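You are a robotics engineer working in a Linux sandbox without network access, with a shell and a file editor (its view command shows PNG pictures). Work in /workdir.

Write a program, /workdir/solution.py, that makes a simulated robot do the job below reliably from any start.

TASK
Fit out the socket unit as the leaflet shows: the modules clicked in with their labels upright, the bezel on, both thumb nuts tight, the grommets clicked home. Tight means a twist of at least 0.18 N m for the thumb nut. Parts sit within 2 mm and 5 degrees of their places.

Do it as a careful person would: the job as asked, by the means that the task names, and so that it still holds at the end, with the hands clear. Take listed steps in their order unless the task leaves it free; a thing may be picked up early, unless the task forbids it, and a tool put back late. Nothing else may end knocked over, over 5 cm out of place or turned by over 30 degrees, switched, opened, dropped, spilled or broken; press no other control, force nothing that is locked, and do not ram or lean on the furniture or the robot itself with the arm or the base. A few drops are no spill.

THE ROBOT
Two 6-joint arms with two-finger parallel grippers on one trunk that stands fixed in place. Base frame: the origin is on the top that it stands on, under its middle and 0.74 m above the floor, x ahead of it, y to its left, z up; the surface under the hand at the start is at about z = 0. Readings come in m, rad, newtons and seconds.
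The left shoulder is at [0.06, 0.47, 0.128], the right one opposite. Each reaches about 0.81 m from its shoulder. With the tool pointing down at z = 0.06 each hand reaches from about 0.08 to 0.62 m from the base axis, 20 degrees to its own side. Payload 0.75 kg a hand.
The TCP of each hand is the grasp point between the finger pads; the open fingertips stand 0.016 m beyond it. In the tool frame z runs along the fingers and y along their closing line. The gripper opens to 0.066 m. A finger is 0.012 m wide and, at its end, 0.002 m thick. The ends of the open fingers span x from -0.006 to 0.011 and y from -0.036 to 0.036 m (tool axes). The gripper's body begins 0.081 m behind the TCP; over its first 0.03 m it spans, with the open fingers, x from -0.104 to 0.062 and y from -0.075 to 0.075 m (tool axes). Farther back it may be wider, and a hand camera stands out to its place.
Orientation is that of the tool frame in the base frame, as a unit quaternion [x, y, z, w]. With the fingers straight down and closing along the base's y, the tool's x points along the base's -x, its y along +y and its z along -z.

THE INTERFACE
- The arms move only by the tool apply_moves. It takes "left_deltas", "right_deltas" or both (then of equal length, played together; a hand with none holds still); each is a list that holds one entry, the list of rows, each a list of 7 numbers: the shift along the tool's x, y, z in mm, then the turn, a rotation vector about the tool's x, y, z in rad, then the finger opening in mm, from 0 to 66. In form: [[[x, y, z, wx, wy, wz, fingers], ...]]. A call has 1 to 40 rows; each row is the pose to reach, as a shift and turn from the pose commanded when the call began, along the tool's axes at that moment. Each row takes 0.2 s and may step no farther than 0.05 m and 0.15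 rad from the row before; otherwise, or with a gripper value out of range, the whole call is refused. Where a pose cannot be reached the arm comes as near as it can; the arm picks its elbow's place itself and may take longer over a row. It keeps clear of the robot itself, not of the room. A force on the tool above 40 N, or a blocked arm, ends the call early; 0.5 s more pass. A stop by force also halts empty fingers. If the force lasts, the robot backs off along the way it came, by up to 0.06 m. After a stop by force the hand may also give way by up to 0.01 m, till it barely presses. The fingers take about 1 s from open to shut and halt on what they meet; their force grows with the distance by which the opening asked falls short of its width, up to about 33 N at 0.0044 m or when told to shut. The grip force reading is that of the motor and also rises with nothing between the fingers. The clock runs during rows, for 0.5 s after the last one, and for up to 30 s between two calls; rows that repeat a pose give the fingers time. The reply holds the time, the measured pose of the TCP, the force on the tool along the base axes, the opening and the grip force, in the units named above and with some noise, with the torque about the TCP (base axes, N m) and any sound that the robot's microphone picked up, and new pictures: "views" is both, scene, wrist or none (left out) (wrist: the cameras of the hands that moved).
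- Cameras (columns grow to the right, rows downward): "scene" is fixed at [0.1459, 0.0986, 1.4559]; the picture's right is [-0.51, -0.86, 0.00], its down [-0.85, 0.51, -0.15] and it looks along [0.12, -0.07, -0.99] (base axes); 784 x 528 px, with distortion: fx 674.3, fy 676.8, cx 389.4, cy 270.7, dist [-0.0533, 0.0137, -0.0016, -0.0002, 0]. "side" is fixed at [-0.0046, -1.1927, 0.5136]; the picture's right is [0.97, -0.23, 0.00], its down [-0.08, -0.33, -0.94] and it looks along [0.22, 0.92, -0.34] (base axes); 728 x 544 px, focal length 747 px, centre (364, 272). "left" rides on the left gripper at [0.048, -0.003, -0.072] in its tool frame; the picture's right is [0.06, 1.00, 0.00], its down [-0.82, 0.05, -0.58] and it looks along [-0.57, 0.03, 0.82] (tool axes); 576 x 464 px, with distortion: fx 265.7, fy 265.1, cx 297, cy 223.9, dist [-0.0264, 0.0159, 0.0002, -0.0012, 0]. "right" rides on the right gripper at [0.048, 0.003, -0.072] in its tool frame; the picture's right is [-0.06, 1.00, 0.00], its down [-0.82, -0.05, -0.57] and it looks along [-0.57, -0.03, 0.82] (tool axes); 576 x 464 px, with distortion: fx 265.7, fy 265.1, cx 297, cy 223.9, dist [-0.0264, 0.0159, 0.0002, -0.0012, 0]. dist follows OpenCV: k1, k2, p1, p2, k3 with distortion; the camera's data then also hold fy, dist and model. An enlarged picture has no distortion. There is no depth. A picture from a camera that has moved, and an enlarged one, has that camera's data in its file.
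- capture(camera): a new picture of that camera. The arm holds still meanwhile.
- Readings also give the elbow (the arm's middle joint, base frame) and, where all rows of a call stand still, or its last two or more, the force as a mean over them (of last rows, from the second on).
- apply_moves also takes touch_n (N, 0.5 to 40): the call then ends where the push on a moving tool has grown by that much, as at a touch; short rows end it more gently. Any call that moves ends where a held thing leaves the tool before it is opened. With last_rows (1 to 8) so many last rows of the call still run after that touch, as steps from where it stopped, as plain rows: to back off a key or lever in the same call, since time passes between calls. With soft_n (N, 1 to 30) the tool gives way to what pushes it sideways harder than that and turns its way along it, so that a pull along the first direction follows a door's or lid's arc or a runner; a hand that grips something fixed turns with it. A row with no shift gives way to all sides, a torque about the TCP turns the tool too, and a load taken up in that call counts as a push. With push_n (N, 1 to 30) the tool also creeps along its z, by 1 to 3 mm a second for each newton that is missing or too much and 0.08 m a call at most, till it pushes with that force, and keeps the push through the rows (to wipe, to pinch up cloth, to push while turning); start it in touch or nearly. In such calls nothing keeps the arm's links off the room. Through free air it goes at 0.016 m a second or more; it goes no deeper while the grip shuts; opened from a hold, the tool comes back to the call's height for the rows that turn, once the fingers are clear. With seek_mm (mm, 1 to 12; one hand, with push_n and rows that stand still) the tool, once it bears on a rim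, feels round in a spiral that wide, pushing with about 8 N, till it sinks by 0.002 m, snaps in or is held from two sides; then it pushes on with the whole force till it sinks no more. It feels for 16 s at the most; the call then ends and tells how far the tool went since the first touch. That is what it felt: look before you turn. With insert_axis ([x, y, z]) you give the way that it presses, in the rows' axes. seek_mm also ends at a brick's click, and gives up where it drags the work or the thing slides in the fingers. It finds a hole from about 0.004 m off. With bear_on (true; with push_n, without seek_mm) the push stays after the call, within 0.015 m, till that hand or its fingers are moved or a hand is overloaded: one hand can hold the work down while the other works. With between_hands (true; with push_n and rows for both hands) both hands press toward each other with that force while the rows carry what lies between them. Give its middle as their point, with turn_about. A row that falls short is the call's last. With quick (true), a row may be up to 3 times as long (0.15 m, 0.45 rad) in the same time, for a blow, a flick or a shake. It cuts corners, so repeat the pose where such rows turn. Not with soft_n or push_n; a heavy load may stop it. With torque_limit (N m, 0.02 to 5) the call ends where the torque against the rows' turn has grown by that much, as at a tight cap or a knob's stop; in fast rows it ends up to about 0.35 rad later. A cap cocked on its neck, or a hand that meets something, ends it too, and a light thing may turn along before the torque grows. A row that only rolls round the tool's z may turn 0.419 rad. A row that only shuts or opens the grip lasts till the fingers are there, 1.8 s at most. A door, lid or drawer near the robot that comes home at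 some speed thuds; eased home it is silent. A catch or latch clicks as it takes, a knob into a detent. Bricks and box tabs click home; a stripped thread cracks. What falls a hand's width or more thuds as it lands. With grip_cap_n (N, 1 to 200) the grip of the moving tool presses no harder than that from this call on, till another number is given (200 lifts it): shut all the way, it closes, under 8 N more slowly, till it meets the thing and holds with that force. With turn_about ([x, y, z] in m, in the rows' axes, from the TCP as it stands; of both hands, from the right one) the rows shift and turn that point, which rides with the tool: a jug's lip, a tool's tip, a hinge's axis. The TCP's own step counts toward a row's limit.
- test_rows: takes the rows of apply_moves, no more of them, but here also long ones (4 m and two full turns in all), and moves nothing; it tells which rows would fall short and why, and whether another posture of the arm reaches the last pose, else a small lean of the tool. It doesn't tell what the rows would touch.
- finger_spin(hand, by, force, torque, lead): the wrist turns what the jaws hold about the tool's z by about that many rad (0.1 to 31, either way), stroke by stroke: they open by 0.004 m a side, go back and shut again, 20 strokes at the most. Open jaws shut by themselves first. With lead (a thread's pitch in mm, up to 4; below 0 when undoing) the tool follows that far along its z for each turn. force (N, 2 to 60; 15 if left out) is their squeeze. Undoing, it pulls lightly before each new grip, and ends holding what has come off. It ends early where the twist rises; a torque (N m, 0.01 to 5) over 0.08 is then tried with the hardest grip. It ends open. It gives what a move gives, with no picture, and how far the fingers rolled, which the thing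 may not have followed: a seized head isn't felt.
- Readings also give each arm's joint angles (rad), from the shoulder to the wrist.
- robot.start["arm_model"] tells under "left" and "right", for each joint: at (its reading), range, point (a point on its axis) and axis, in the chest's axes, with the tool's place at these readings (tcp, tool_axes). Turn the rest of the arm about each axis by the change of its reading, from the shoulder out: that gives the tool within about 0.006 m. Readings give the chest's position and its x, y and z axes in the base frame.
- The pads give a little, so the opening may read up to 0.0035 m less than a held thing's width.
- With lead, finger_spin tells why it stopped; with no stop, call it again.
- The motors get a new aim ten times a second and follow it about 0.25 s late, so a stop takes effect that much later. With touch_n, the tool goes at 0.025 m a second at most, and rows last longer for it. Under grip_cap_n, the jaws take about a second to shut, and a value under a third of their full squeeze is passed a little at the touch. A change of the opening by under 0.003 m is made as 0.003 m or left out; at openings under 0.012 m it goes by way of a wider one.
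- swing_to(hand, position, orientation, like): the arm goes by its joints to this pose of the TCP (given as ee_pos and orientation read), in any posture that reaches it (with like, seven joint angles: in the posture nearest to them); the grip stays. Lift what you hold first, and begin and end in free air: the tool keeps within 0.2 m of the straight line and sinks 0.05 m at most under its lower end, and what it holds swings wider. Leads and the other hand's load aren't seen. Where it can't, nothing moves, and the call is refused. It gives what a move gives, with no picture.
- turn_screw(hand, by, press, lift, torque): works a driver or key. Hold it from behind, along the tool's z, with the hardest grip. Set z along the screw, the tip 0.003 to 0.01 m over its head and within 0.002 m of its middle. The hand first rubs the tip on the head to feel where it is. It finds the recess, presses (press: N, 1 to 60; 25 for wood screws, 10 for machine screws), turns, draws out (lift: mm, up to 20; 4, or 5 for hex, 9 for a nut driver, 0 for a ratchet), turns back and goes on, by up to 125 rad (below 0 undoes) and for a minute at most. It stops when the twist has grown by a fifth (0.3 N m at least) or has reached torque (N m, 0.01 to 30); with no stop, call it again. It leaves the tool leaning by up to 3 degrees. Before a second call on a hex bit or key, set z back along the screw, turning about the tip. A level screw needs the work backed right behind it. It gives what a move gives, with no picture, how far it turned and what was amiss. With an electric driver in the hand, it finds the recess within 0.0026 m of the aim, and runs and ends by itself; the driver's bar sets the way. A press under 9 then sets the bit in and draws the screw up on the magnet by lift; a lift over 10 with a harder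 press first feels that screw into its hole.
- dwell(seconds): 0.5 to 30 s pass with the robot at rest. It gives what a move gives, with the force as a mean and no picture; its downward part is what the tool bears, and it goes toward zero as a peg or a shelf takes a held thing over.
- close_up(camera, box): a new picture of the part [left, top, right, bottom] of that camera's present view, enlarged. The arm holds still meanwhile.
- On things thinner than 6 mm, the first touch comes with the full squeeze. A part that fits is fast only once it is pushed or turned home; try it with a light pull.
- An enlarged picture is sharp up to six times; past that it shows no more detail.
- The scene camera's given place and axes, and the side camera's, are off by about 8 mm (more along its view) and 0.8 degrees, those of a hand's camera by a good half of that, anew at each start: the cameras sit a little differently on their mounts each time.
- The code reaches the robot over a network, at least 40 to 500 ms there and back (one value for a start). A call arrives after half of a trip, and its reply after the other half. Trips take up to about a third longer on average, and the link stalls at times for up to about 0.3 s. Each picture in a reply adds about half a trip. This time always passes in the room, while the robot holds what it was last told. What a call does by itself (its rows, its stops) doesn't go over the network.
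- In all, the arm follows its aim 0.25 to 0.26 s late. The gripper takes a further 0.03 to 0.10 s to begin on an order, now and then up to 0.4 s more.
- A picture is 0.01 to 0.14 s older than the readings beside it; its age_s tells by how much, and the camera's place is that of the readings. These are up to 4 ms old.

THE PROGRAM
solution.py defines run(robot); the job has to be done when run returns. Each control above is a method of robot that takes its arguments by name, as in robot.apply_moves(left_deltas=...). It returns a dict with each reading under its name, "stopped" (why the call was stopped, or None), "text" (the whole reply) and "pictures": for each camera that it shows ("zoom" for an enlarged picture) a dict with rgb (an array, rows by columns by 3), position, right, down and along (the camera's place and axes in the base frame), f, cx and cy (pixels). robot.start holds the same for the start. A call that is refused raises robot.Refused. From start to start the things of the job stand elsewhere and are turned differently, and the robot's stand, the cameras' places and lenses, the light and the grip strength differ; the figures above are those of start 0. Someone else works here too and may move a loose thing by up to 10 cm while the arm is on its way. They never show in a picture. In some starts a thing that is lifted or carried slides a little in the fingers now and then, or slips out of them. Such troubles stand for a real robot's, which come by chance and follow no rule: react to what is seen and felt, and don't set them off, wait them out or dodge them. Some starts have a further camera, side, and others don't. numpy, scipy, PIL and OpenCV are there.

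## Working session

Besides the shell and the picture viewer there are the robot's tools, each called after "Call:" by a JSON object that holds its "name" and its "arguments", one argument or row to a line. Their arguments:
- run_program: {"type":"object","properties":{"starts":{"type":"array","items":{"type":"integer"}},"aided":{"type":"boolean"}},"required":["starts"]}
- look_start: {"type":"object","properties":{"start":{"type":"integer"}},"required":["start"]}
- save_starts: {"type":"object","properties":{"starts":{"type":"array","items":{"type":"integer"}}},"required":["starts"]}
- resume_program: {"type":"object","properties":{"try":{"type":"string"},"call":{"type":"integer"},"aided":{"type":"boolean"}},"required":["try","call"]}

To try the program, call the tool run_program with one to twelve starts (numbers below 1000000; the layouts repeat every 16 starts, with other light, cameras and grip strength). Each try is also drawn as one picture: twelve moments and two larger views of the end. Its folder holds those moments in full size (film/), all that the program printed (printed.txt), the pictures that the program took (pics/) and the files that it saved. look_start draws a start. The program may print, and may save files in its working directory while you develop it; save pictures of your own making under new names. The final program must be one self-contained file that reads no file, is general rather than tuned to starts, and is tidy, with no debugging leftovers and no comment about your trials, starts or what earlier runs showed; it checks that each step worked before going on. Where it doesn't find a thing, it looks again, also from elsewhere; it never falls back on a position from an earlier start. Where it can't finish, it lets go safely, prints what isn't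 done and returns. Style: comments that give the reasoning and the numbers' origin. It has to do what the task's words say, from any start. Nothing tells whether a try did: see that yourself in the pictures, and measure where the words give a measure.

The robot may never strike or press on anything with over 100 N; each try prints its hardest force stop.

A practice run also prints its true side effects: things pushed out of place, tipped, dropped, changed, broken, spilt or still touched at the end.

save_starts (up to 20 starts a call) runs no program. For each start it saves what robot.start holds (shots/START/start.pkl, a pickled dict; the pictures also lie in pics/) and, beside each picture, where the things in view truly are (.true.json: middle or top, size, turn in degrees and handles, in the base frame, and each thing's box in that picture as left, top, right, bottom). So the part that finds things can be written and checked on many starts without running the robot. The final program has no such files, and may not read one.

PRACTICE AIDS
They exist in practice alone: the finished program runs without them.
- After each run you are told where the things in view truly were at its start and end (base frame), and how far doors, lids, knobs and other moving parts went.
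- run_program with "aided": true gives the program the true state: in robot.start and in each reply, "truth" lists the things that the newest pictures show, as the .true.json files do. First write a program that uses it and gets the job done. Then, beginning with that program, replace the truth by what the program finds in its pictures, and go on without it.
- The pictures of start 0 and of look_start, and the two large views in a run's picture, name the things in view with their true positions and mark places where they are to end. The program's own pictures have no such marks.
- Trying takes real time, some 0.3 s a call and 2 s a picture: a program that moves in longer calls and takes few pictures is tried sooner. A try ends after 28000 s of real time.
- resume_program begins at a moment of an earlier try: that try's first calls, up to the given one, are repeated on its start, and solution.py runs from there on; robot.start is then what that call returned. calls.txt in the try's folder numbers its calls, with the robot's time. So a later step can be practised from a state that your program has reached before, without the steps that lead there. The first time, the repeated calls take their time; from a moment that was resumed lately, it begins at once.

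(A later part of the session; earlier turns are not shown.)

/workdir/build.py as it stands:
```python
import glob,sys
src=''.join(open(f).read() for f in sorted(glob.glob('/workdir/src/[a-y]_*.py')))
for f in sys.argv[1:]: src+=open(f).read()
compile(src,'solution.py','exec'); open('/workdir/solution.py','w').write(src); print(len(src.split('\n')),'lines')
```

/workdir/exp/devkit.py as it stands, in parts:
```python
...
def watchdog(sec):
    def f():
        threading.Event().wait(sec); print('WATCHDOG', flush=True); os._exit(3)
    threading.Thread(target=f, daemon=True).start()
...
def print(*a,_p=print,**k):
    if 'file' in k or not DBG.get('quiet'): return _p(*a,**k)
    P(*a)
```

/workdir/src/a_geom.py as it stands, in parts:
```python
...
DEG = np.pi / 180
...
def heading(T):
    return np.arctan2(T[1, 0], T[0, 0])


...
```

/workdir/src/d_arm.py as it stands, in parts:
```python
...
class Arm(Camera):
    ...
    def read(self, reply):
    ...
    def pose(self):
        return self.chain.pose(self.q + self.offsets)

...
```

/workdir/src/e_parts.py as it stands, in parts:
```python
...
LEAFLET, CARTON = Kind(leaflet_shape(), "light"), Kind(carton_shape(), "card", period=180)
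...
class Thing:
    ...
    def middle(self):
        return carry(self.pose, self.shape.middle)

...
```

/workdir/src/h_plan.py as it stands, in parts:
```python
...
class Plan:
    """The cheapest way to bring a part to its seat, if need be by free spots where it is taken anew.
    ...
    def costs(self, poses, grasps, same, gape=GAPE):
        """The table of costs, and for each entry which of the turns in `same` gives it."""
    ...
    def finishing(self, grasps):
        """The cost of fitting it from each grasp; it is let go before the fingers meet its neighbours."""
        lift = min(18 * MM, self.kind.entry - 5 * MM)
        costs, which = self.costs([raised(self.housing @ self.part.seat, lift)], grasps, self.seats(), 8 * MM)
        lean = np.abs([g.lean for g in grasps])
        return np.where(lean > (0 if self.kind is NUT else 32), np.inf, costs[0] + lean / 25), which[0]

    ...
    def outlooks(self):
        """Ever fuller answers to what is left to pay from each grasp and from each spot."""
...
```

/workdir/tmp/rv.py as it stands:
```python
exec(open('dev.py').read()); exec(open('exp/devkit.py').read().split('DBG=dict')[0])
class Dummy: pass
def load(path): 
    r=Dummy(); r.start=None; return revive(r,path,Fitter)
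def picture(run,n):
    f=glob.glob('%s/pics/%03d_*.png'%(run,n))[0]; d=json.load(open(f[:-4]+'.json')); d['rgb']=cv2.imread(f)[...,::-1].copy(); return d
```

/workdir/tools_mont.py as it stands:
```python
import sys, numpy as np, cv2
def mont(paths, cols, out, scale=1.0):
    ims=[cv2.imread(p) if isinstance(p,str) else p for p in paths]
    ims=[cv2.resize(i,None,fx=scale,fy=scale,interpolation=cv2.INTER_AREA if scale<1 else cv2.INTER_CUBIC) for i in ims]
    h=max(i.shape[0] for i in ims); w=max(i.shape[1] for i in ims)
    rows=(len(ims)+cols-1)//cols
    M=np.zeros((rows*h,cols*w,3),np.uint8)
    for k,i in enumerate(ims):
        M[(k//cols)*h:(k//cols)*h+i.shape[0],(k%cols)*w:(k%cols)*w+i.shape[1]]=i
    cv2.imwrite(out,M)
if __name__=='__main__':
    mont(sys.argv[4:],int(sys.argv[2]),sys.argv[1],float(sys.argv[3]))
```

```bash
cd /workdir; R=runs/029_start50; python tools_mont.py tmp/m.png 4 1.0 $R/dbg198.jpg $R/dbg204.jpg $R/dbg207.jpg $R/dbg208.jpg $R/dbg209.jpg $R/dbg264.jpg $R/dbg265.jpg $R/dbg192.jpg; sed -n 396,402p $R/out.txt; grep -n -B12 -A12 "Trying" $R/out.txt | cut -c1-220 | head -40
```

```text
    208 measure_housing housing 0.57 [ 0.15  0.16 -0.03 -0.29  0.37 -0.03]
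    209 proud 0.78 [-0.36  0.92  4.95  0.59  0.27 -0.18]
    210 proud 0.79 [-0.36  0.93  0.    0.59  0.28 -0.2 ]
    211 proud 0.79 [-0.36  0.95 -5.93  0.6   0.33 -0.23]
   proud [0.78 4.95 0.79 5.   0.79 5.07]
    212 measure_housing housing 0.56 [-0.19 -0.86 -1.36 -0.51 -0.53 -0.04]
    213 proud 0.74 [-0.21  1.19  3.67  1.65 -0.45  0.14]
1-    1 survey housing 0.86 [-10.93 -16.35   5.32  -0.68  -0.37   0.51]
2-== survey call 84 t=226 wall=123 cpu=32 [[1.5, 2.0, 1.9, 0.8, 1.1, 0.8, 0.7, 1.0, 1.6], [1.6, 1.2, 2.9, 2.1, 1.8]] [] 4
3-    2 undisturbed charging module 0.57 [-0.61  0.08  0.87  0.15 -0.07  0.18]
4-    3 undisturbed blue network module 0.57 [-2.36  1.12  5.02  0.23 -0.2  -0.36]
5-    4 measure first mains module 0.78 [ 1.    0.79 -1.94  0.03 -0.32  0.03]
6-   face first mains module 3.9788 5.1876
7-   grip 0.044 0.0448
8:Trying anew: the left arm was stopped: stopped in row 6 (left hand): the held thing left the tool; the commanded pose is now the measured one.
9-    5 undisturbed charging module 0.59 [-0.45  0.17  0.61  0.14 -0.06  0.06]
10-    6 undisturbed blue network module 0.56 [-2.76  1.08  5.65  0.23 -0.21 -0.27]
11-    7 measure first mains module 0.75 [ 1.01  0.6  -1.69 -0.02 -0.32 -0.02]
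12-   face first mains module 4.0326 5.2478
13-   grip 0.044 0.0448
14-    8 inspect 0.79 [ 0.   -0.45  1.27 -0.19 -0.43  0.45]
15-first mains module left 0 0 0 None
16-    9 inspect 0.78 [ 0.02 -0.02  0.16  0.21 -0.32 -0.05]
17-    10 measure_housing housing 0.82 [ 0.74  0.56  0.44  0.03  1.36 -0.26]
18-    11 inspect 0.79 [ 0.   -0.01 -0.03 -0.06  0.25 -0.01]
19-    12 sight 0.70 [-0.63  0.15 -1.64 -0.42 -0.75  0.18]
20-   lined 0.043 0.0008
--
260-blue network module right 0 -57 0 [ 0.25 -0.1   0.04]
261-    136 inspect 0.84 [-0.43  0.08 -0.1   0.   -0.14 -0.13]
262-   set down [-0.05  0.4  -1.4   5.33 -3.87  1.11] [1.7 0.8 6.1]
263-    137 measure blue network module 0.74 [ 2.27  0.68 -1.73  0.23  0.14 -0.17]
264-   face blue network module 5.1757 4.0359
265-    138 measure blue network module 0.72 [ 0.09 -0.03  0.11  0.04  0.03  0.01]
266-   face blue network module 4.0856 5.2259
267-   grip 0.0438 0.0448
268-    139 inspect 0.81 [ 0.97 -0.12 -3.42  0.05  2.19  0.16]
269-blue network module right 0 0 0 None
270-    140 inspect 0.68 [-0.13  0.11  0.25 -1.25 -0.35 -0.23]
271-    141 measure_housing housing 0.42 [-0.11 -1.63 -0.94  0.32  0.35 -0.02]
272:Trying anew: the housing isn't where it was.
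273-blue network module right 0 0 0 None
274-    142 inspect 0.66 [-0.12  0.46 -2.49 -2.14  0.21 -0.26]
275-    143 measure_housing housing 0.74 [-0.61 -1.87 -0.89 -0.21  0.31  0.07]
276-    144 inspect 0.73 [ 0.38 -0.1   0.08  0.46  0.89  0.42]
277-    145 sight 0.57 [0.27 0.68 0.16 0.16 0.08 0.01]
278-   lined 0.043 0.0012
```

View /workdir/tmp/m.png

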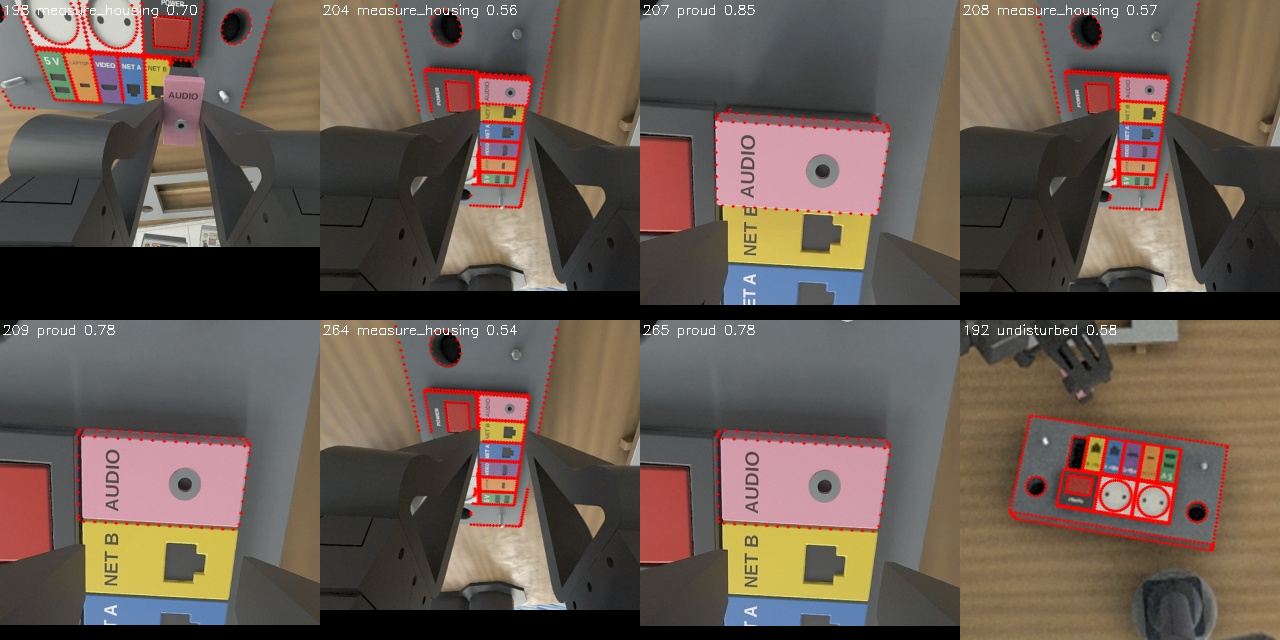

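```bash
cd /workdir; cat > tmp/p1.py <<'E'
exec(open('tmp/rv.py').read())
for f,k in (('runs/029_start48/state9.pkl',10),('runs/029_start49/state2.pkl',3),('runs/029_start52/state3.pkl',4)):
    b=load(f); p=b.parts[k]; pl=Plan(b,p)
    print(f,p.name,p.middle(),p.pose[2,:3],'housing',b.housing.pose[:3,3])
    c,w=pl.costs([p.pose],p.kind.grasps,p.kind.same); c=c[0]
    for a in (0,1): print(' take',a,[(g.yaw,g.lean,g.flip,round(x,1)) for g,x in zip(p.kind.grasps,c[a]) if x<np.inf])
    h=pl.finishing(p.kind.grasps)[0]
    for a in (0,1): print(' fin',a,[(g.yaw,g.lean,g.flip,round(x,1)) for g,x in zip(p.kind.grasps,h[a]) if x<np.inf])
    for held,spots,lying in pl.outlooks(): print('  outlook',len(spots),np.isfinite(lying).sum(),np.isfinite(held).sum(axis=1),np.isfinite(held+c).sum())
    print([(t.kind is LEAFLET,t.kind is CARTON,t.pose[:3,3].round(3),round(heading(t.pose)/DEG)) for t in b.scenery])
E
timeout 200 python tmp/p1.py 2>&1 | sed 's/np.float64//g'; python tools_mont.py tmp/m.png 2 0.8 runs/029_start49/pics/*_scene.png 2>/dev/null | head -1; ls runs/029_start49/pics | head -3
```

```text
runs/029_start48/state9.pkl first thumb nut [ 0.12 -0.27  0.  ] [ 0. -0.  1.] housing [ 0.2  -0.05  0.05]
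 take 0 []
 take 1 []
 fin 0 []
 fin 1 [(0, 0, 0, (0.0)), (0, 0, 1, (0.0))]
  outlook 0 0 [0 2] 0
  outlook 96 96 [14 14] 0
  outlook 1248 96 [14 14] 0
[(True, False, array([0.56, 0.02, 0.01]), -91), (False, True, array([0.68, 0.43, 0.1 ]), 86), (False, True, array([ 0.67, -0.43,  0.11]), 91), (False, False, array([ 0.45, -0.  ,  0.01]), -80)]
runs/029_start49/state2.pkl charging module [ 0.37 -0.53  0.  ] [-1.    0.    0.06] housing [ 0.24 -0.08  0.04]
 take 0 []
 take 1 []
 fin 0 [(0, 0, 0, (0.0)), (0, 0, 1, (0.0)), (0, 12, 0, (0.8)), (0, -12, 0, (0.5)), (0, 12, 1, (0.5)), (0, -12, 1, (0.8)), (0, 22, 0, (1.1)), (0, -22, 0, (0.9)), (0, 22, 1, (0.9)), (0, -22, 1, (1.1)), (0, 32, 0, (1.5)), (0, -32, 0, (1.4)), (0, 32, 1, (1.4)), (0, -32, 1, (1.5)), (90, 0, 0, (0.0)), (90, 0, 1, (0.0)), (90, 12, 0, (0.5)), (90, -12, 0, (0.5)), (90, 12, 1, (0.5)), (90, -12, 1, (0.5)), (90, 22, 0, (1.0)), (90, -22, 0, (1.0)), (90, 22, 1, (1.0)), (90, -22, 1, (1.0)), (90, 32, 0, (1.5)), (90, -32, 0, (1.5)), (90, 32, 1, (1.5)), (90, -32, 1, (1.5))]
 fin 1 [(0, 0, 0, (0.0)), (0, 0, 1, (0.0)), (0, 12, 0, (0.5)), (0, -12, 0, (0.5)), (0, 12, 1, (0.5)), (0, -12, 1, (0.5)), (0, 22, 0, (0.9)), (0, -22, 0, (0.9)), (0, 22, 1, (0.9)), (0, -22, 1, (0.9)), (0, 32, 0, (1.6)), (0, -32, 0, (1.6)), (0, 32, 1, (1.6)), (0, -32, 1, (1.6)), (90, 0, 0, (0.0)), (90, 0, 1, (0.0)), (90, 12, 0, (0.5)), (90, -12, 0, (0.5)), (90, 12, 1, (0.5)), (90, -12, 1, (0.5)), (90, 22, 0, (1.0)), (90, -22, 0, (1.0)), (90, 22, 1, (1.0)), (90, -22, 1, (1.0)), (90, 32, 0, (1.4)), (90, -32, 0, (1.5)), (90, 32, 1, (1.5)), (90, -32, 1, (1.4))]
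  outlook 0 0 [28 28] 0
  outlook 768 768 [44 44] 0
  outlook 3072 3042 [70 70] 0
[(True, False, array([ 0.59, -0.09,  0.  ]), -94), (False, True, array([0.68, 0.33, 0.1 ]), 87), (False, True, array([ 0.67, -0.54,  0.1 ]), 92), (False, False, array([ 0.46, -0.16,  0.01]), -79)]
runs/029_start52/state3.pkl laptop module [ 0.44 -0.4   0.  ] [-1.    0.    0.05] housing [0.14 0.05 0.05]
 take 0 []
 take 1 []
 fin 0 [(0, 0, 0, (0.0)), (0, 0, 1, (0.0)), (0, 12, 0, (0.5)), (0, -12, 0, (0.5)), (0, 12, 1, (0.5)), (0, -12, 1, (0.5)), (0, 22, 0, (0.9)), (0, -22, 0, (0.9)), (0, 22, 1, (0.9)), (0, -22, 1, (0.9)), (0, 32, 0, (1.4)), (0, -32, 0, (1.7)), (0, 32, 1, (1.7)), (0, -32, 1, (1.4)), (90, 0, 0, (0.0)), (90, 0, 1, (0.0)), (90, 12, 0, (0.5)), (90, -12, 0, (0.6)), (90, 12, 1, (0.6)), (90, -12, 1, (0.5)), (90, 22, 0, (1.0)), (90, -22, 0, (1.0)), (90, 22, 1, (1.0)), (90, -22, 1, (1.0)), (90, 32, 0, (1.4)), (90, -32, 0, (1.5)), (90, 32, 1, (1.5)), (90, -32, 1, (1.4))]
 fin 1 [(0, 0, 0, (0.2)), (0, 0, 1, (0.2)), (0, 12, 0, (1.1)), (0, -12, 0, (0.5)), (0, 12, 1, (0.5)), (0, -12, 1, (1.1)), (0, 22, 0, (1.4)), (0, -22, 0, (0.9)), (0, 22, 1, (0.9)), (0, -22, 1, (1.4)), (0, 32, 0, (1.7)), (0, -32, 0, (1.4)), (0, 32, 1, (1.4)), (0, -32, 1, (1.7)), (90, 0, 0, (0.2)), (90, 0, 1, (0.2)), (90, 12, 0, (0.6)), (90, -12, 0, (0.6)), (90, 12, 1, (0.6)), (90, -12, 1, (0.6)), (90, 22, 0, (1.0)), (90, -22, 0, (1.0)), (90, 22, 1, (1.0)), (90, -22, 1, (1.0)), (90, 32, 0, (2.3)), (90, -32, 0, (2.3)), (90, 32, 1, (2.3)), (90, -32, 1, (2.3))]
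  outlook 0 0 [28 28] 0
  outlook 660 660 [44 44] 0
  outlook 2640 2622 [70 70] 0
[(True, False, array([ 0.56,  0.01, -0.01]), -90), (False, True, array([0.64, 0.43, 0.1 ]), 87), (False, True, array([ 0.63, -0.43,  0.09]), 92), (False, False, array([ 0.42, -0.02,  0.01]), -83)]
000_left.json
000_left.png
000_right.json
```

```bash
cd /workdir; cat > tmp/t1.py <<'E'
import pickle,numpy as np,sys,re
np.set_printoptions(precision=3,suppress=True,linewidth=220)
L=pickle.load(open(sys.argv[1]+'/log.pkl','rb')); a,b=int(sys.argv[2]),int(sys.argv[3])
for j,(n,k,r,dt) in list(enumerate(L,1))[a-1:b]:
    h=k.get('hand') or k.get('camera') or ('left' if 'left_deltas' in k else 'right')
    if n in('capture','close_up'): print(j,n,h); continue
    rows=k.get(h+'_deltas'); ex=' '.join(l for l in r['text'].split('\n') if not re.match(r'(left|right)[_ ]|chest|t:|truth|picture|stops so',l))[:330]
    print(j,r['t'],n[:5],h,(len(rows[0]),np.array(rows[0])[-1]) if rows else '',np.array(r[h+'_ee_pos']),np.delete(r[h+'_joint angles'],2),r[h+'_contact_force'],r[h+'_gripper_width'],ex)
E
python tmp/t1.py runs/029_start53 1 29 | tail -14; cat runs/029_start51/out.txt | grep -v "proud 0" | cut -c1-200 | sed -n 1,90p
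```

```text
16 51.5 apply left (13, array([ 10.385, -42.267,  -2.136,   0.193,  -0.227,   0.83 ,  66.   ])) [ 0.284 -0.085  0.199] [0.956 0.833 0.55  0.759 1.576 1.105] [-11.2, 15.9, -4.7] 0.066 
17 close_up left
18 56.0 apply left (18, array([70.739,  7.662, 55.347, -0.221,  0.067,  1.585, 66.   ])) [ 0.195 -0.102  0.179] [ 1.159  0.813  0.572  0.557  1.602 -0.319] [-1.2, 1.7, -3.8] 0.066 
19 close_up left
20 60.4 apply left (16, array([  27.469, -114.762,   18.161,   -0.557,    0.3  ,    0.449,   66.   ])) [ 0.08  -0.078  0.204] [ 1.59   0.63   0.726 -0.154  1.637 -0.382] [-0.1, -21.6, 6.6] 0.066 
21 close_up left
22 64.5 apply left (16, array([-46.5  ,  24.224,  35.86 ,  -0.493,   0.239,   0.72 ,  66.   ])) [ 0.095 -0.125  0.191] [ 1.716  0.771  0.648 -0.646  1.515 -0.873] [4.0, 17.3, -3.9] 0.066 
23 close_up left
24 69.1 apply left (18, array([64.131, -3.547, 22.128,  0.16 , -0.436,  0.231, 66.   ])) [ 0.15  -0.093  0.18 ] [ 1.449  0.545  0.981 -0.11   1.293 -1.422] [2.6, -18.9, 3.7] 0.066 
25 73.5 apply left (18, array([ 60.064,  -7.164, -37.078,  -0.229,  -0.356,   0.245,  66.   ])) [ 0.202 -0.059  0.217] [ 1.166  0.347  1.255  0.45   1.11  -2.154] [6.1, -13.5, 3.0] 0.066 
26 74.3 swing left  [ 0.201 -0.06   0.217] [ 1.169  0.346  1.255  0.445  1.103 -2.164] [0.4, 2.1, -0.2] 0.066 
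27 78.8 apply left (19, array([  70.691, -118.544, -171.939,    0.066,    0.25 ,   -0.971,   66.   ])) [0.306 0.12  0.279] [ 0.824  0.021  1.438  0.295  1.374 -1.401] [6.7, -8.4, 4.0] 0.066 
28 83.0 apply left (18, array([ 123.465,  -93.603, -108.821,   -0.061,    0.23 ,   -1.061,   66.   ])) [0.305 0.308 0.317] [ 0.471 -0.298  1.604  0.168  1.663 -0.628] [7.0, -2.9, 4.6] 0.066 
29 87.4 apply left (18, array([154.195, -23.602, -46.575,  -0.147,   0.154,  -1.134,  66.   ])) [0.213 0.444 0.329] [ 0.131 -0.623  1.775  0.031  1.948  0.155] [5.3, -1.5, 5.6] 0.066 
    1 survey housing 0.81 [-0.97  0.33  0.19 -0.15 -0.82 -0.82]
== survey call 84 t=213 wall=117 cpu=32 [[1.9, 1.1, 1.7, 0.7, 2.5, 1.6, 1.4, 1.6], [0.8, 1.4, 1.0, 1.5, 1.7, 1.4, 1.3, 1.0, 0.9]] [] 4
    2 measure first mains module 0.76 [ 0.54  0.87 -2.57  0.39 -0.56  0.07]
   face first mains module 3.9786 5.1519
   grip 0.0439 0.0448
    3 inspect 0.78 [-0.3  -0.03  0.17 -0.18 -0.01  0.17]
first mains module left 0 0 1 None
    4 inspect 0.78 [-0.09  0.09  0.15  0.08  0.3  -0.05]
    5 measure_housing housing 0.82 [ 0.09 -0.53  0.73  0.06  0.18  0.03]
    6 inspect 0.78 [ 0.08 -0.06 -0.13 -0.09  0.06 -0.08]
    7 sight 0.58 [ 0.47  0.07 -1.02 -0.34 -0.37  0.19]
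   lined 0.043 0.0009
    8 inspect 0.78 [-0.03 -0.01 -0.04  0.01 -0.12 -0.01]
    9 sight 0.56 [ 0.15 -0.19  0.05 -0.16 -0.32  0.04]
   lined 0.033 0.0005
   lower 0.022 [-0.85  0.45 22.96 -1.98  3.41 -0.3 ] [-0.2 -1.7  3.6]
   lower 0.011 [-0.77  0.1  14.46 -1.89  3.18 -0.49] [-1.   0.5  6.9]
    10 inspect 0.68 [0.03 0.09 0.18 0.21 0.13 0.01]
   in 14.8075
    11 measure_housing housing 0.86 [-0.82  1.15  1.55 -0.05  0.01 -0.19]
   proud [ 0.52 12.07  0.7  11.96  0.7  12.  ]
   lower 0.009 [ 0.07  0.18 11.01 -3.98  0.9  -0.31] [-0.2 -2.2  8.8]
   press right 13 [-0.11 -0.52  8.9  -4.27  5.29 -2.15] [ 1.1  3.  17.6] 
   press right 16 [-0.41 -0.82  8.   -4.27  5.3  -2.16] [ 1.5  3.9 22.8] 
   press right 19 [-0.01 -0.71 -0.61 -8.73  5.05 -2.18] [ 3.1  9.7 16. ] heard: snap
   press right 22 [ 0.39 -0.3  -1.29 -5.    2.59 -2.14] [ 2.7  6.9 30.6] 
    15 measure_housing housing 0.87 [-0.21 -0.54 -1.39  0.6   0.14 -0.13]
   proud [0.77 0.2  0.77 0.23 0.77 0.27]
== first mains module True call 123 t=302 wall=144 cpu=36
    19 measure second mains module 0.82 [ 1.24  0.11  2.97  0.1  -0.2   0.11]
   face second mains module 3.9188 5.1471
   grip 0.0445 0.0453
    20 inspect 0.78 [-0.65  0.15  1.73  0.19 -0.23 -0.24]
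second mains module left 90 0 1 None
Trying anew: the left arm was stopped: stopped in row 15 (left hand): the held thing left the tool; the commanded pose is now the measured one.
    21 measure second mains module 0.19 [ 17.21 -28.93   6.81  -0.12  -0.19   0.12]
Trying anew: the second mains module isn't where it was.
    22 measure second mains module 0.17 [ 19.84 -17.93   5.14  -0.09  -0.16  -2.07]
Trying anew: the second mains module isn't where it was.
    23 measure second mains module 0.19 [ 17.2  -29.65   6.45  -0.01  -0.17  -2.  ]
Trying anew: the second mains module isn't where it was.
    24 measure second mains module 0.20 [ 20.49 -28.18   8.    -0.13  -0.24  -5.38]
Trying anew: the second mains module isn't where it was.
    25 measure second mains module 0.64 [-1.22 -2.3   8.23  0.36 -0.22 -0.47]
   grip 0.0439 0.0453
    26 inspect 0.78 [ 0.12  0.73  1.9  -0.01  0.15  0.82]
second mains module left 90 -48 0 [ 0.3  -0.05  0.04]
    27 inspect 0.76 [-0.42 -0.53 -2.72 -1.6  -0.21 -0.39]
   set down [ 1.34 -0.38  1.12 -5.82  1.49  5.17] [ 2.5 -0.6  5.9]
    28 measure second mains module 0.81 [-0.13  0.41  0.37 -0.17  0.01  0.27]
   face second mains module 5.2799 3.973
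    29 measure second mains module 0.84 [ 0.02  0.18  0.3   0.2  -0.1  -0.01]
   face second mains module 3.9599 5.2649
   grip 0.0439 0.0448
    30 inspect 0.72 [-0.04  0.01  0.58 -0.41 -0.29 -0.14]
second mains module right 0 0 0 None
    31 inspect 0.75 [-0.11 -0.    0.09 -0.29  0.01  0.04]
    32 measure_housing housing 0.84 [ 0.53  0.37 -0.14 -0.05  0.71  0.2 ]
    33 inspect 0.74 [ 0.06 -0.02 -0.04  0.29 -0.14 -0.08]
    34 sight 0.66 [-0.56 -0.67  0.78 -0.01  0.09 -0.11]
   lined 0.043 0.001
    35 inspect 0.72 [-0.02 -0.04  0.03  0.11 -0.19 -0.04]
    36 sight 0.66 [ 0.15  0.35  0.1   0.03  0.07 -0.04]
   lined 0.033 0.0003
   lower 0.022 [ 0.54  0.44 22.29  5.39 -1.64 -1.18] [-0.6  1.3  4.2]
   lower 0.0115 [ 0.66  0.35 14.42  8.17 -1.67 -4.1 ] [-0.5  0.7  6.7]
    37 inspect 0.76 [ 0.03  0.03 -0.13  0.07  0.19  0.02]
   in 14.5429
    38 measure_housing housing 0.88 [ 0.03  0.19  0.19 -0.46 -0.32  0.12]
   proud [ 0.77 13.3   0.77 13.34  0.77 13.36]
   lower 0.0103 [-0.93  0.3  12.29  3.72 -1.35 -1.95] [-0.6  2.2  6.1]
   press right 13 [-0.62 -0.29  9.97 -0.57  0.03 -0.54] [ 0.4  0.1 14.4] 
   press right 16 [-0.62 -0.29  9.47 -0.57  0.03 -0.55] [ 0.7  4.3 19.6] 
   press right 19 [-0.72 -0.39  8.77 -0.57  0.03 -0.55] [ 2.   3.5 23.9] 
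   press right 22 [-0.51 -0.49  8.27  0.86  1.39 -1.99] [ 1.9  2.7 27.7] 
   press right 25 [-0.71 -0.28 -0.46 -7.66  4.2   2.22] [ 3.7 12.6 17.2] heard: snap
   press right 28 [-0.72  0.32 -0.84 -4.79  1.4   3.67] [ 1.4  7.1 36.2] 
    42 measure_housing housing 0.87 [-0.06  0.   -0.84  0.44 -0.11 -0.03]
   proud [0.81 0.37 0.8  0.39 0.8  0.43]
== second mains module True call 253 t=567 wall=252 cpu=58
    46 undisturbed blue network module 0.60 [-1.95  0.46  3.68  0.05  0.06 -1.05]
    47 measure switch module 0.65 [-0.39 -1.21  3.55  0.44 -0.25  0.34]
   face switch module 0.0 1.0
   grip 0.0 0.0448
Trying anew: the fingers missed the switch module.
    48 undisturbed blue network module 0.60 [-1.52  0.29  2.76  0.03  0.05 -0.72]
    49 measure switch module 0.81 [ 0.25  0.15  3.7  -0.15 -0.17  0.22]
   face switch module 0.0 1.0
   grip 0.0 0.0448
Trying anew: the fingers missed the switch module.
```

```bash
cd /workdir; python tmp/t1.py runs/029_start51 128 150 | cut -c1-330; echo; python tmp/t1.py runs/029_start51 254 290 | cut -c1-330; R=runs/029_start51; python tools_mont.py tmp/m.png 4 1.0 $R/dbg021.jpg $R/dbg022.jpg $R/dbg025.jpg $R/dbg047.jpg; ls $R/pics | sed -n 1,200p | grep png | tr '\n' ' ' | cut -c1-2500
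```

```text
128 capture scene
129 close_up left
130 322.0 apply left (2, array([-0.822,  1.028, 19.175, -0.   , -0.   , -0.007, 59.3  ])) [0.379 0.245 0.079] [ 0.641  0.204  1.822 -0.058  1.11  -0.138] [0.3, -1.2, 3.3] 0.059 
131 323.0 apply left (2, array([ 0.05 , -3.849, 32.665,  0.002, -0.002,  0.006, 59.3  ])) [0.379 0.245 0.045] [ 0.641  0.258  1.868 -0.058  1.011 -0.131] [0.5, -1.1, 3.7] 0.059 
132 324.6 apply left (1, array([0., 0., 0., 0., 0., 0., 0.])) [0.379 0.244 0.044] [ 0.641  0.258  1.871 -0.058  1.004 -0.131] [1.2, -1.7, 5.2] 0.0445 
133 326.1 apply left (4, array([ -3.801,   4.368, -66.802,  -0.008,  -0.026,  -0.003,   0.   ])) [0.379 0.244 0.099] [ 0.642  0.176  1.785 -0.056  1.175 -0.145] [0.8, -0.5, -5.7] 0.0445 
134 close_up left
135 330.5 apply left (20, array([ -99.931, -149.556,  -19.808,    0.01 ,   -0.002,   -0.388,    0.   ])) [0.364 0.12  0.116] [ 0.88   0.389  1.407 -0.059  1.339  0.353] [-1.2, 1.2, -0.8] 0.0 stopped in row 15 (left hand): the held thing left the tool; the commanded pose is now the measured one
136 331.3 apply left (1, array([0., 0., 0., 0., 0., 0., 0.])) [0.364 0.12  0.116] [ 0.88   0.389  1.407 -0.059  1.339  0.353] [-0.7, 2.0, -1.6] 0.0 
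137 332.4 apply left (1, array([ 0.,  0.,  0.,  0.,  0.,  0., 14.])) [0.364 0.12  0.117] [ 0.881  0.389  1.405 -0.059  1.339  0.353] [-1.4, 1.8, -1.3] 0.014 
138 333.8 apply left (4, array([ -2.432,   2.834, -52.952,   0.004,  -0.014,  -0.009,  14.   ])) [0.363 0.12  0.16 ] [ 0.881  0.368  1.295 -0.059  1.477  0.349] [0.9, -2.0, -4.3] 0.014 
139 334.7 swing left  [0.364 0.121 0.161] [ 0.881  0.368  1.293 -0.059  1.48   0.349] [1.2, -0.6, -0.5] 0.014 
140 339.0 apply left (18, array([ 117.796,  170.07 , -114.514,   -0.015,    0.027,   -0.252,   14.   ])) [0.344 0.321 0.281] [ 0.517 -0.119  1.529 -0.058  1.728  0.225] [6.9, -3.8, 3.4] 0.014 
141 343.1 apply left (17, array([158.856,  94.708, -42.434,  -0.005,   0.028,  -0.249,  14.   ])) [0.214 0.455 0.328] [ 0.164 -0.606  1.77  -0.056  1.97   0.106] [3.3, -1.5, 4.6] 0.014 
142 capture scene
143 close_up scene
144 348.6 apply left (18, array([ -73.699, -104.274,   79.655,    0.426,   -0.035,    0.842,   58.8  ])) [0.284 0.357 0.244] [ 0.194 -0.34   1.909  0.347  1.642 -0.674] [0.7, 1.0, 4.0] 0.0582 
145 352.7 apply left (17, array([-77.207,   7.83 ,  94.603,   0.223,  -0.315,   0.544,  58.8  ])) [0.328 0.272 0.166] [ 0.225 -0.072  2.044  0.759  1.316 -1.45 ] [0.9, 0.6, 3.0] 0.0582 
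146 356.7 apply left (17, array([20.464, 58.822, 89.513, -0.123, -0.197,  0.327, 58.8  ])) [0.363 0.232 0.072] [ 0.253  0.195  2.178  1.169  0.998 -2.229] [0.7, 1.0, 3.5] 0.0582 
147 capture scene
148 close_up left
149 360.3 apply left (5, array([-42.191,   7.449, -34.79 ,  -0.023,  -0.004,   0.013,  58.8  ])) [0.364 0.231 0.116] [ 0.253  0.094  2.129  1.093  1.063 -2.065] [0.0, -0.5, -5.6] 0.0582 
150 365.7 apply left (24, array([ -34.954,  -62.162, -128.924,    0.021,    0.411,   -0.568,   58.8  ])) [0.307 0.318 0.222] [ 0.195 -0.248  1.953  0.534  1.504 -1.012] [1.3, -0.5, -3.5] 0.0582 

254 572.0 apply right (19, array([ 213.285,  -90.615, -115.022,   -0.008,    0.016,    0.808,   20.   ])) [ 0.293 -0.284  0.266] [ 0.674 -0.171  1.637  0.     1.712 -0.075] [6.9, 4.0, 2.0] 0.02 
255 576.2 apply right (18, array([179.377, -61.978, -55.956,  -0.011,   0.006,   0.807,  20.   ])) [ 0.206 -0.452  0.33 ] [ 0.126 -0.604  1.759 -0.002  2.018  0.18 ] [3.9, 0.5, 3.2] 0.02 
256 580.3 apply left (17, array([-21.981, -43.675, 113.525,   0.113,  -0.025,   0.984,  58.8  ])) [0.236 0.42  0.215] [ 0.216 -0.588  2.147  0.056  1.585 -0.791] [0.8, 0.4, 3.1] 0.0588 
257 584.4 apply left (17, array([  0.255, -35.243, 120.406,   0.048,  -0.093,   0.942,  58.8  ])) [0.206 0.394 0.095] [ 0.295 -0.571  2.553  0.164  1.171 -1.728] [3.2, -0.7, 2.5] 0.0588 
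258 capture scene
259 close_up scene
260 close_up left
261 587.8 apply left (2, array([ 1.229, -0.511, 17.645, -0.004,  0.006, -0.014, 58.8  ])) [0.205 0.393 0.078] [ 0.307 -0.539  2.597  0.169  1.094 -1.721] [0.3, 0.9, 3.4] 0.0588 
262 589.2 apply left (4, array([ 4.33 , -1.554, 32.712, -0.001, -0.001,  0.019, 58.8  ])) [0.205 0.393 0.065] [ 0.305 -0.508  2.627  0.178  1.031 -1.74 ] [-0.7, 0.1, 4.3] 0.0588 
263 590.0 apply left (1, array([-0.269, -3.857,  6.425,  0.021, -0.004,  0.004, 58.8  ])) [0.205 0.393 0.065] [ 0.305 -0.508  2.628  0.178  1.031 -1.74 ] [0.5, 0.9, 4.2] 0.0588 
264 590.9 apply left (1, array([-1.242,  0.107,  0.072, -0.   , -0.004,  0.005, 58.8  ])) [0.205 0.392 0.065] [ 0.307 -0.508  2.628  0.18   1.028 -1.745] [-0.1, -1.0, 2.2] 0.0588 
265 591.7 apply left (1, array([-0.775,  0.12 ,  0.021, -0.001, -0.003, -0.002, 58.8  ])) [0.203 0.392 0.064] [ 0.309 -0.508  2.632  0.182  1.028 -1.749] [2.7, 0.4, 2.6] 0.0588 
266 592.6 apply left (1, array([-0.553,  0.049,  0.033, -0.   , -0.002, -0.   , 58.8  ])) [0.203 0.391 0.064] [ 0.316 -0.508  2.632  0.182  1.028 -1.744] [-0.2, 2.2, 2.1] 0.0588 
267 593.4 apply left (1, array([ 1.203,  0.222, -0.237, -0.002, -0.001, -0.01 , 58.8  ])) [0.204 0.391 0.064] [ 0.307 -0.506  2.632  0.187  1.028 -1.744] [0.1, 0.1, 3.5] 0.0588 
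268 594.3 apply left (1, array([-1.029, -0.136,  0.173,  0.001, -0.   ,  0.006, 58.8  ])) [0.203 0.391 0.064] [ 0.312 -0.508  2.632  0.187  1.026 -1.74 ] [6.2, -0.4, -0.2] 0.0588 
269 595.9 apply left (1, array([0., 0., 0., 0., 0., 0., 0.])) [0.204 0.39  0.064] [ 0.311 -0.51   2.634  0.19   1.023 -1.747] [3.1, -1.9, 1.0] 0.0 
270 596.8 apply left (1, array([0., 0., 0., 0., 0., 0., 0.])) [0.204 0.39  0.064] [ 0.311 -0.51   2.634  0.19   1.023 -1.747] [2.9, -1.9, 0.8] 0.0 
271 598.0 apply left (1, array([ 0.,  0.,  0.,  0.,  0.,  0., 14.])) [0.203 0.39  0.064] [ 0.311 -0.508  2.634  0.19   1.028 -1.747] [-2.6, 1.2, 0.2] 0.014 
272 600.1 apply left (7, array([-10.813,   8.22 , -73.065,  -0.03 ,   0.005,  -0.009,  14.   ])) [0.209 0.388 0.134] [ 0.316 -0.625  2.45   0.162  1.302 -1.674] [0.8, -1.3, -4.4] 0.014 
273 604.3 apply left (17, array([  16.242,   17.379, -117.994,   -0.041,    0.096,   -0.886,   14.   ])) [0.233 0.416 0.249] [ 0.234 -0.602  2.04   0.061  1.681 -0.815] [-3.5, 1.1, -4.5] 0.014 
274 608.1 apply left (16, array([  35.393,    4.64 , -102.243,   -0.107,    0.046,   -1.019,   14.   ])) [0.219 0.455 0.349] [ 0.15  -0.567  1.669 -0.047  2.025  0.086] [-1.9, 0.6, -5.3] 0.014 
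275 capture scene
276 close_up scene
277 614.6 apply left (21, array([-24.058, -51.64 , 102.268,  -0.095,  -0.052,  -0.649,  58.8  ])) [0.244 0.408 0.248] [ 0.476 -0.534  2.009 -0.15   1.691  1.079] [1.8, -0.2, 4.2] 0.0585 
278 619.2 apply left (20, array([ 58.368, -11.818, 117.957,   0.015,  -0.106,  -0.575,  58.8  ])) [0.212 0.383 0.123] [ 0.799 -0.524  2.44  -0.251  1.311  2.061] [2.8, -3.2, 1.8] 0.0585 
279 capture scene
280 close_up scene
281 close_up left
282 622.7 apply left (3, array([ 5.705,  2.799, 22.481, -0.012, -0.003, -0.002, 58.8  ])) [0.208 0.384 0.1  ] [ 0.815 -0.497  2.505 -0.26   1.232  2.112] [0.6, -0.5, 4.2] 0.0585 
283 624.2 apply left (4, array([ 7.302,  2.297, 32.606, -0.007,  0.005,  0.   , 58.8  ])) [0.208 0.384 0.068] [ 0.806 -0.422  2.576 -0.269  1.094  2.136] [-0.5, -0.7, 3.5] 0.0585 
284 625.0 apply left (1, array([-0.462, -0.245,  0.029,  0.001, -0.002, -0.004, 58.8  ])) [0.208 0.384 0.068] [ 0.806 -0.422  2.576 -0.271  1.093  2.136] [-0.5, -1.1, 3.8] 0.0585 
285 625.9 apply left (1, array([-0.426, -0.223,  0.03 ,  0.001, -0.002, -0.003, 58.8  ])) [0.208 0.384 0.067] [ 0.805 -0.422  2.58  -0.272  1.087  2.142] [2.1, -1.9, 2.6] 0.0585 
286 626.8 apply left (1, array([ 0.117, -0.082, -0.079,  0.001, -0.001,  0.001, 58.8  ])) [0.208 0.385 0.067] [ 0.805 -0.422  2.58  -0.272  1.086  2.143] [1.0, -1.1, -0.8] 0.0585 
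287 627.6 apply left (1, array([-0.189, -0.127, -0.   ,  0.001, -0.001, -0.   , 58.8  ])) [0.208 0.385 0.067] [ 0.805 -0.422  2.58  -0.272  1.086  2.143] [1.5, -1.1, -0.2] 0.0585 
288 628.4 apply left (1, array([-0.188, -0.127, -0.   ,  0.001, -0.001, -0.   , 58.8  ])) [0.208 0.385 0.067] [ 0.805 -0.422  2.58  -0.272  1.086  2.143] [1.4, -2.0, -2.3] 0.0585 
289 629.3 apply left (1, array([ 0.183, -0.072, -0.096,  0.001, -0.001,  0.002, 58.8  ])) [0.208 0.385 0.067] [ 0.805 -0.422  2.58  -0.272  1.086  2.143] [1.7, -0.6, -0.9] 0.0585 
290 630.9 apply left (1, array([0., 0., 0., 0., 0., 0., 0.])) [0.208 0.385 0.066] [ 0.808 -0.419  2.58  -0.278  1.087  2.15 ] [-0.8, 0.5, 0.3] 0.0 
000_left.png 000_right.png 000_scene.png 000_side.png 003_scene.png 004_zoom.png 010_left.png 016_left.png 020_zoom.png 024_zoom.png 028_zoom.png 031_zoom.png 034_zoom.png 037_zoom.png 042_zoom.png 052_right.png 058_right.png 062_zoom.png 066_zoom.png 070_zoom.png 073_zoom.png 077_zoom.png 082_zoom.png 086_zoom.png 090_zoom.png 091_scene.png 092_zoom.png 093_zoom.png 094_zoom.png 095_zoom.png 096_zoom.png 097_zoom.png 098_zoom.png 099_zoom.png 100_zoom.png 102_zoom.png 103_zoom.png 104_zoom.png 105_zoom.png 106_zoom.png 107_zoom.png 108_zoom.png 112_scene.png 113_zoom.png 119_zoom.png 123_left.png 125_zoom.png 128_zoom.png 131_zoom.png 140_right.png 141_zoom.png 150_right.png 151_zoom.png 157_scene.png 158_zoom.png 163_zoom.png 172_scene.png 173_zoom.png 177_scene.png 178_zoom.png 182_scene.png 183_zoom.png 187_scene.png 188_zoom.png 192_scene.png 193_zoom.png 197_scene.png 198_zoom.png 202_scene.png 203_zoom.png 207_scene.png 208_zoom.png 212_scene.png 213_zoom.png 216_scene.png 217_zoom.png 222_zoom.png 225_zoom.png 236_scene.png 237_zoom.png 239_scene.png 240_zoom.png 246_zoom.png 248_right.png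 252_zoom.png 255_zoom.png 264_zoom.png 269_right.png 270_zoom.png 284_right.png 285_zoom.png 291_scene.png 292_zoom.png 293_zoom.png 308_scene.png 309_zoom.png 312_scene.png 313_zoom.png 314_zoom.png 329_scene.png 
```

View /workdir/tmp/m.png

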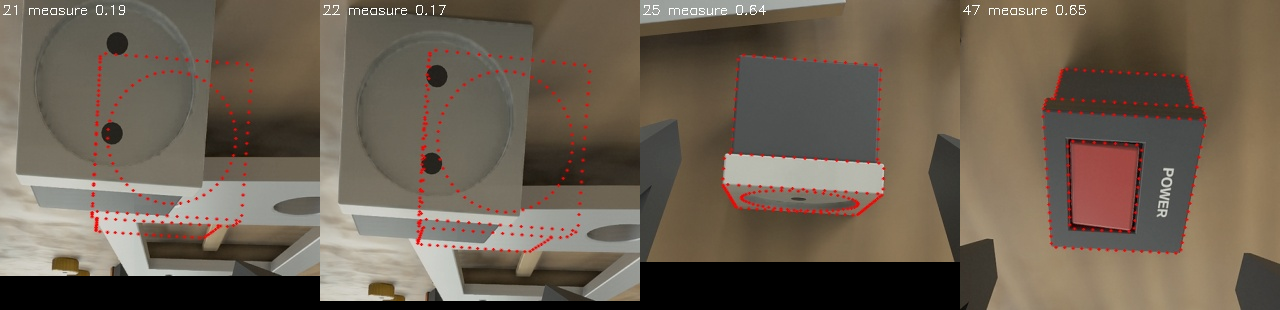

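```bash
cd /workdir; python - <<'E'
import pickle,numpy as np
L=pickle.load(open('runs/029_start53/log.pkl','rb'))
pickle.dump(L[24][1],open('tmp/rows53.pkl','wb'))
print(np.round(L[24][1]['left_deltas'][0],2)[[0,-1]])
E
cat > exp/e11.py <<'E'
def run(robot):
    watchdog(200)
    def t(rows):
        r=robot.test_rows(left_deltas=[rows]); print({k:v for k,v in r.items() if k!='text' and not k.startswith(('left_','right_','chest'))}, repr(r['text'][:700]))
    if robot.start['t']<200:
        t(pickle.load(open('/workdir/tmp/rows53.pkl','rb'))['left_deltas'][0])
    else:
        t([[0,0,20,0,0,0,58]]); t([[0,0,55,0,0,0,58]]); t([[0,0,0,0,0,1.5,58],[0,0,55,0,0,1.5,58]]); t([[0,0,0,0,0,-1.2,58],[0,0,55,0,0,-1.2,58]])
E
python build.py exp/devkit.py exp/e11.py
```

```text
[[ 3.210e+00 -8.000e-01 -8.500e-01 -0.000e+00 -2.000e-02  2.000e-02
   6.600e+01]
 [ 6.006e+01 -7.160e+00 -3.708e+01 -2.300e-01 -3.600e-01  2.500e-01
   6.600e+01]]
2020 lines
```

Call:
{"name": "resume_program", "arguments": {
  "try": "029_start53",
  "call": 24
}}

```text
start 53: the program ran to its end; ended at 69 s after 1 calls; force stops 0; side effects: none; picture: runs/030_start53/film.png
truly, at the start (base frame, m): socket unit housing middle [0.171, -0.148, 0.033], turned 85.0 degrees; bezel middle [0.456, -0.051, 0.019], turned -89.0 degrees; mains socket module middle [0.462, 0.365, 0.02], turned 78.0 degrees; mains socket module middle [0.227, 0.238, 0.02], turned -173.0 degrees; switch module middle [0.207, 0.084, 0.02], turned -44.0 degrees; charging module middle [0.301, -0.266, 0.011], turned 26.0 degrees; laptop module middle [0.174, -0.351, 0.011], turned -137.0 degrees; video module middle [0.451, 0.183, 0.011], turned 171.0 degrees; network module middle [0.55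, -0.228, 0.011], turned -53.0 degrees; network module middle [0.318, -0.156, 0.011], turned -144.0 degrees; audio module middle [0.309, -0.021, 0.011], turned 100.0 degrees; thumb nut middle [0.353, -0.42, 0.007], turned -24.0 degrees; cable grommet middle [0.316, 0.04, 0.014], turned 52.0 degrees; thumb nut middle [0.51, -0.307, 0.007], turned -19.0 degrees; cable grommet middle [0.294, 0.125, 0.014], turned -3.0 degrees; bezel rest middle [0.456, -0.051, 0.007], turned -89.0 degrees
truly, at the end (base frame, m): socket unit housing middle [0.171, -0.148, 0.033], turned 85.0 degrees; bezel middle [0.456, -0.051, 0.019], turned -89.0 degrees; mains socket module middle [0.462, 0.365, 0.02], turned 78.0 degrees; mains socket module middle [0.227, 0.238, 0.02], turned -173.0 degrees; switch module middle [0.207, 0.084, 0.02], turned -44.0 degrees; charging module middle [0.301, -0.266, 0.011], turned 26.0 degrees; laptop module middle [0.174, -0.351, 0.011], turned -137.0 degrees; video module middle [0.451, 0.183, 0.011], turned 171.0 degrees; network module middle [0.55, -0.228, 0.011], turned -53.0 degrees; network module middle [0.318, -0.156, 0.011], turned -144.0 degrees; audio module middle [0.309, -0.021, 0.011], turned 100.0 degrees; thumb nut middle [0.353, -0.42, 0.007], turned -24.0 degrees; cable grommet middle [0.316, 0.04, 0.014], turned 52.0 degrees; thumb nut middle [0.51, -0.307, 0.007], turned -19.0 degrees; cable grommet middle [0.294, 0.125, 0.014], turned -3.0 degrees; bezel rest middle [0.456, -0.051, 0.007], turned -89.0 degrees
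{'stopped': None, 'every row is in reach': '', 'pictures': {}} 'every row is in reach'
```

Call:
{"name": "resume_program", "arguments": {
  "try": "029_start51",
  "call": 257
}}

```text
start 51: the program ran to its end; ended at 585 s after 4 calls; force stops 0; side effects: none; picture: runs/031_start51/film.png
truly, at the start (base frame, m): socket unit housing middle [0.176, -0.069, 0.033], turned -88.0 degrees; bezel middle [0.443, 0.035, 0.019], turned -82.0 degrees; mains socket module middle [0.377, 0.245, 0.02], turned 48.0 degrees; mains socket module middle [0.133, 0.144, 0.02], turned 52.0 degrees; switch module middle [0.204, 0.386, 0.02], turned -108.0 degrees; charging module middle [0.472, -0.408, 0.011], turned -67.0 degrees; laptop module middle [0.402, -0.168, 0.011], turned 78.0 degrees; video module middle [0.136, 0.256, 0.011], turned 6.0 degrees; network module middle [0.485, -0.242, 0.011], turned 99.0 degrees; network module middle [0.374, -0.31, 0.011], turned 103.0 degrees; audio module middle [0.273, -0.367, 0.011], turned -167.0 degrees; thumb nut middle [0.328, -0.148, 0.007], turned -82.0 degrees; cable grommet middle [0.295, 0.135, 0.014], turned 7.0 degrees; thumb nut middle [0.337, -0.222, 0.007], turned -56.0 degrees; cable grommet middle [0.511, 0.336, 0.014], turned -96.0 degrees; bezel rest middle [0.443, 0.035, 0.007], turned -82.0 degrees
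truly, at the end (base frame, m): socket unit housing middle [0.176, -0.069, 0.033], turned -88.0 degrees; bezel middle [0.443, 0.035, 0.019], turned -82.0 degrees; mains socket module middle [0.2, -0.068, 0.035], turned -88.0 degrees; mains socket module middle [0.198, -0.022, 0.035], turned 92.0 degrees; switch module middle [0.204, 0.386, 0.02], turned -108.0 degrees; charging module middle [0.472, -0.408, 0.011], turned -67.0 degrees; laptop module middle [0.402, -0.168, 0.011], turned 78.0 degrees; video module middle [0.136, 0.256, 0.011], turned 6.0 degrees; network module middle [0.485, -0.242, 0.011], turned 99.0 degrees; network module middle [0.374, -0.31, 0.011], turned 103.0 degrees; audio module middle [0.273, -0.367, 0.011], turned -167.0 degrees; thumb nut middle [0.328, -0.148, 0.007], turned -82.0 degrees; cable grommet middle [0.295, 0.135, 0.014], turned 7.0 degrees; thumb nut middle [0.337, -0.222, 0.007], turned -56.0 degrees; cable grommet middle [0.511, 0.336, 0.014], turned -96.0 degrees; bezel rest middle [0.443, 0.035, 0.007], turned -82.0 degrees
{'stopped': None, 'every row is in reach': '', 'pictures': {}} 'every row is in reach'
{'stopped': None, 'left hand would fall short': "row 1 (row 1: the arm would meet the robot's body; short by 0.022 m and 0.0 rad; no clear posture reaches the last pose from here; it does with the tool turned by [0.105, 0.244, -0.035] rad about the base axes)", 'pictures': {}} "left hand would fall short: row 1 (row 1: the arm would meet the robot's body; short by 0.022 m and 0.0 rad; no clear posture reaches the last pose from here; it does with the tool turned by [0.105, 0.244, -0.035] rad about the base axes)"
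{'stopped': None, 'left hand would fall short': 'row 1, 2 (row 1: joint 6 at its end (1 is at the shoulder); short by 0.002 m and 0.157 rad; another posture of the arm reaches the last pose)', 'pictures': {}} 'left hand would fall short: row 1, 2 (row 1: joint 6 at its end (1 is at the shoulder); short by 0.002 m and 0.157 rad; another posture of the arm reaches the last pose)'
{'stopped': None, 'every row is in reach': '', 'pictures': {}} 'every row is in reach'
```

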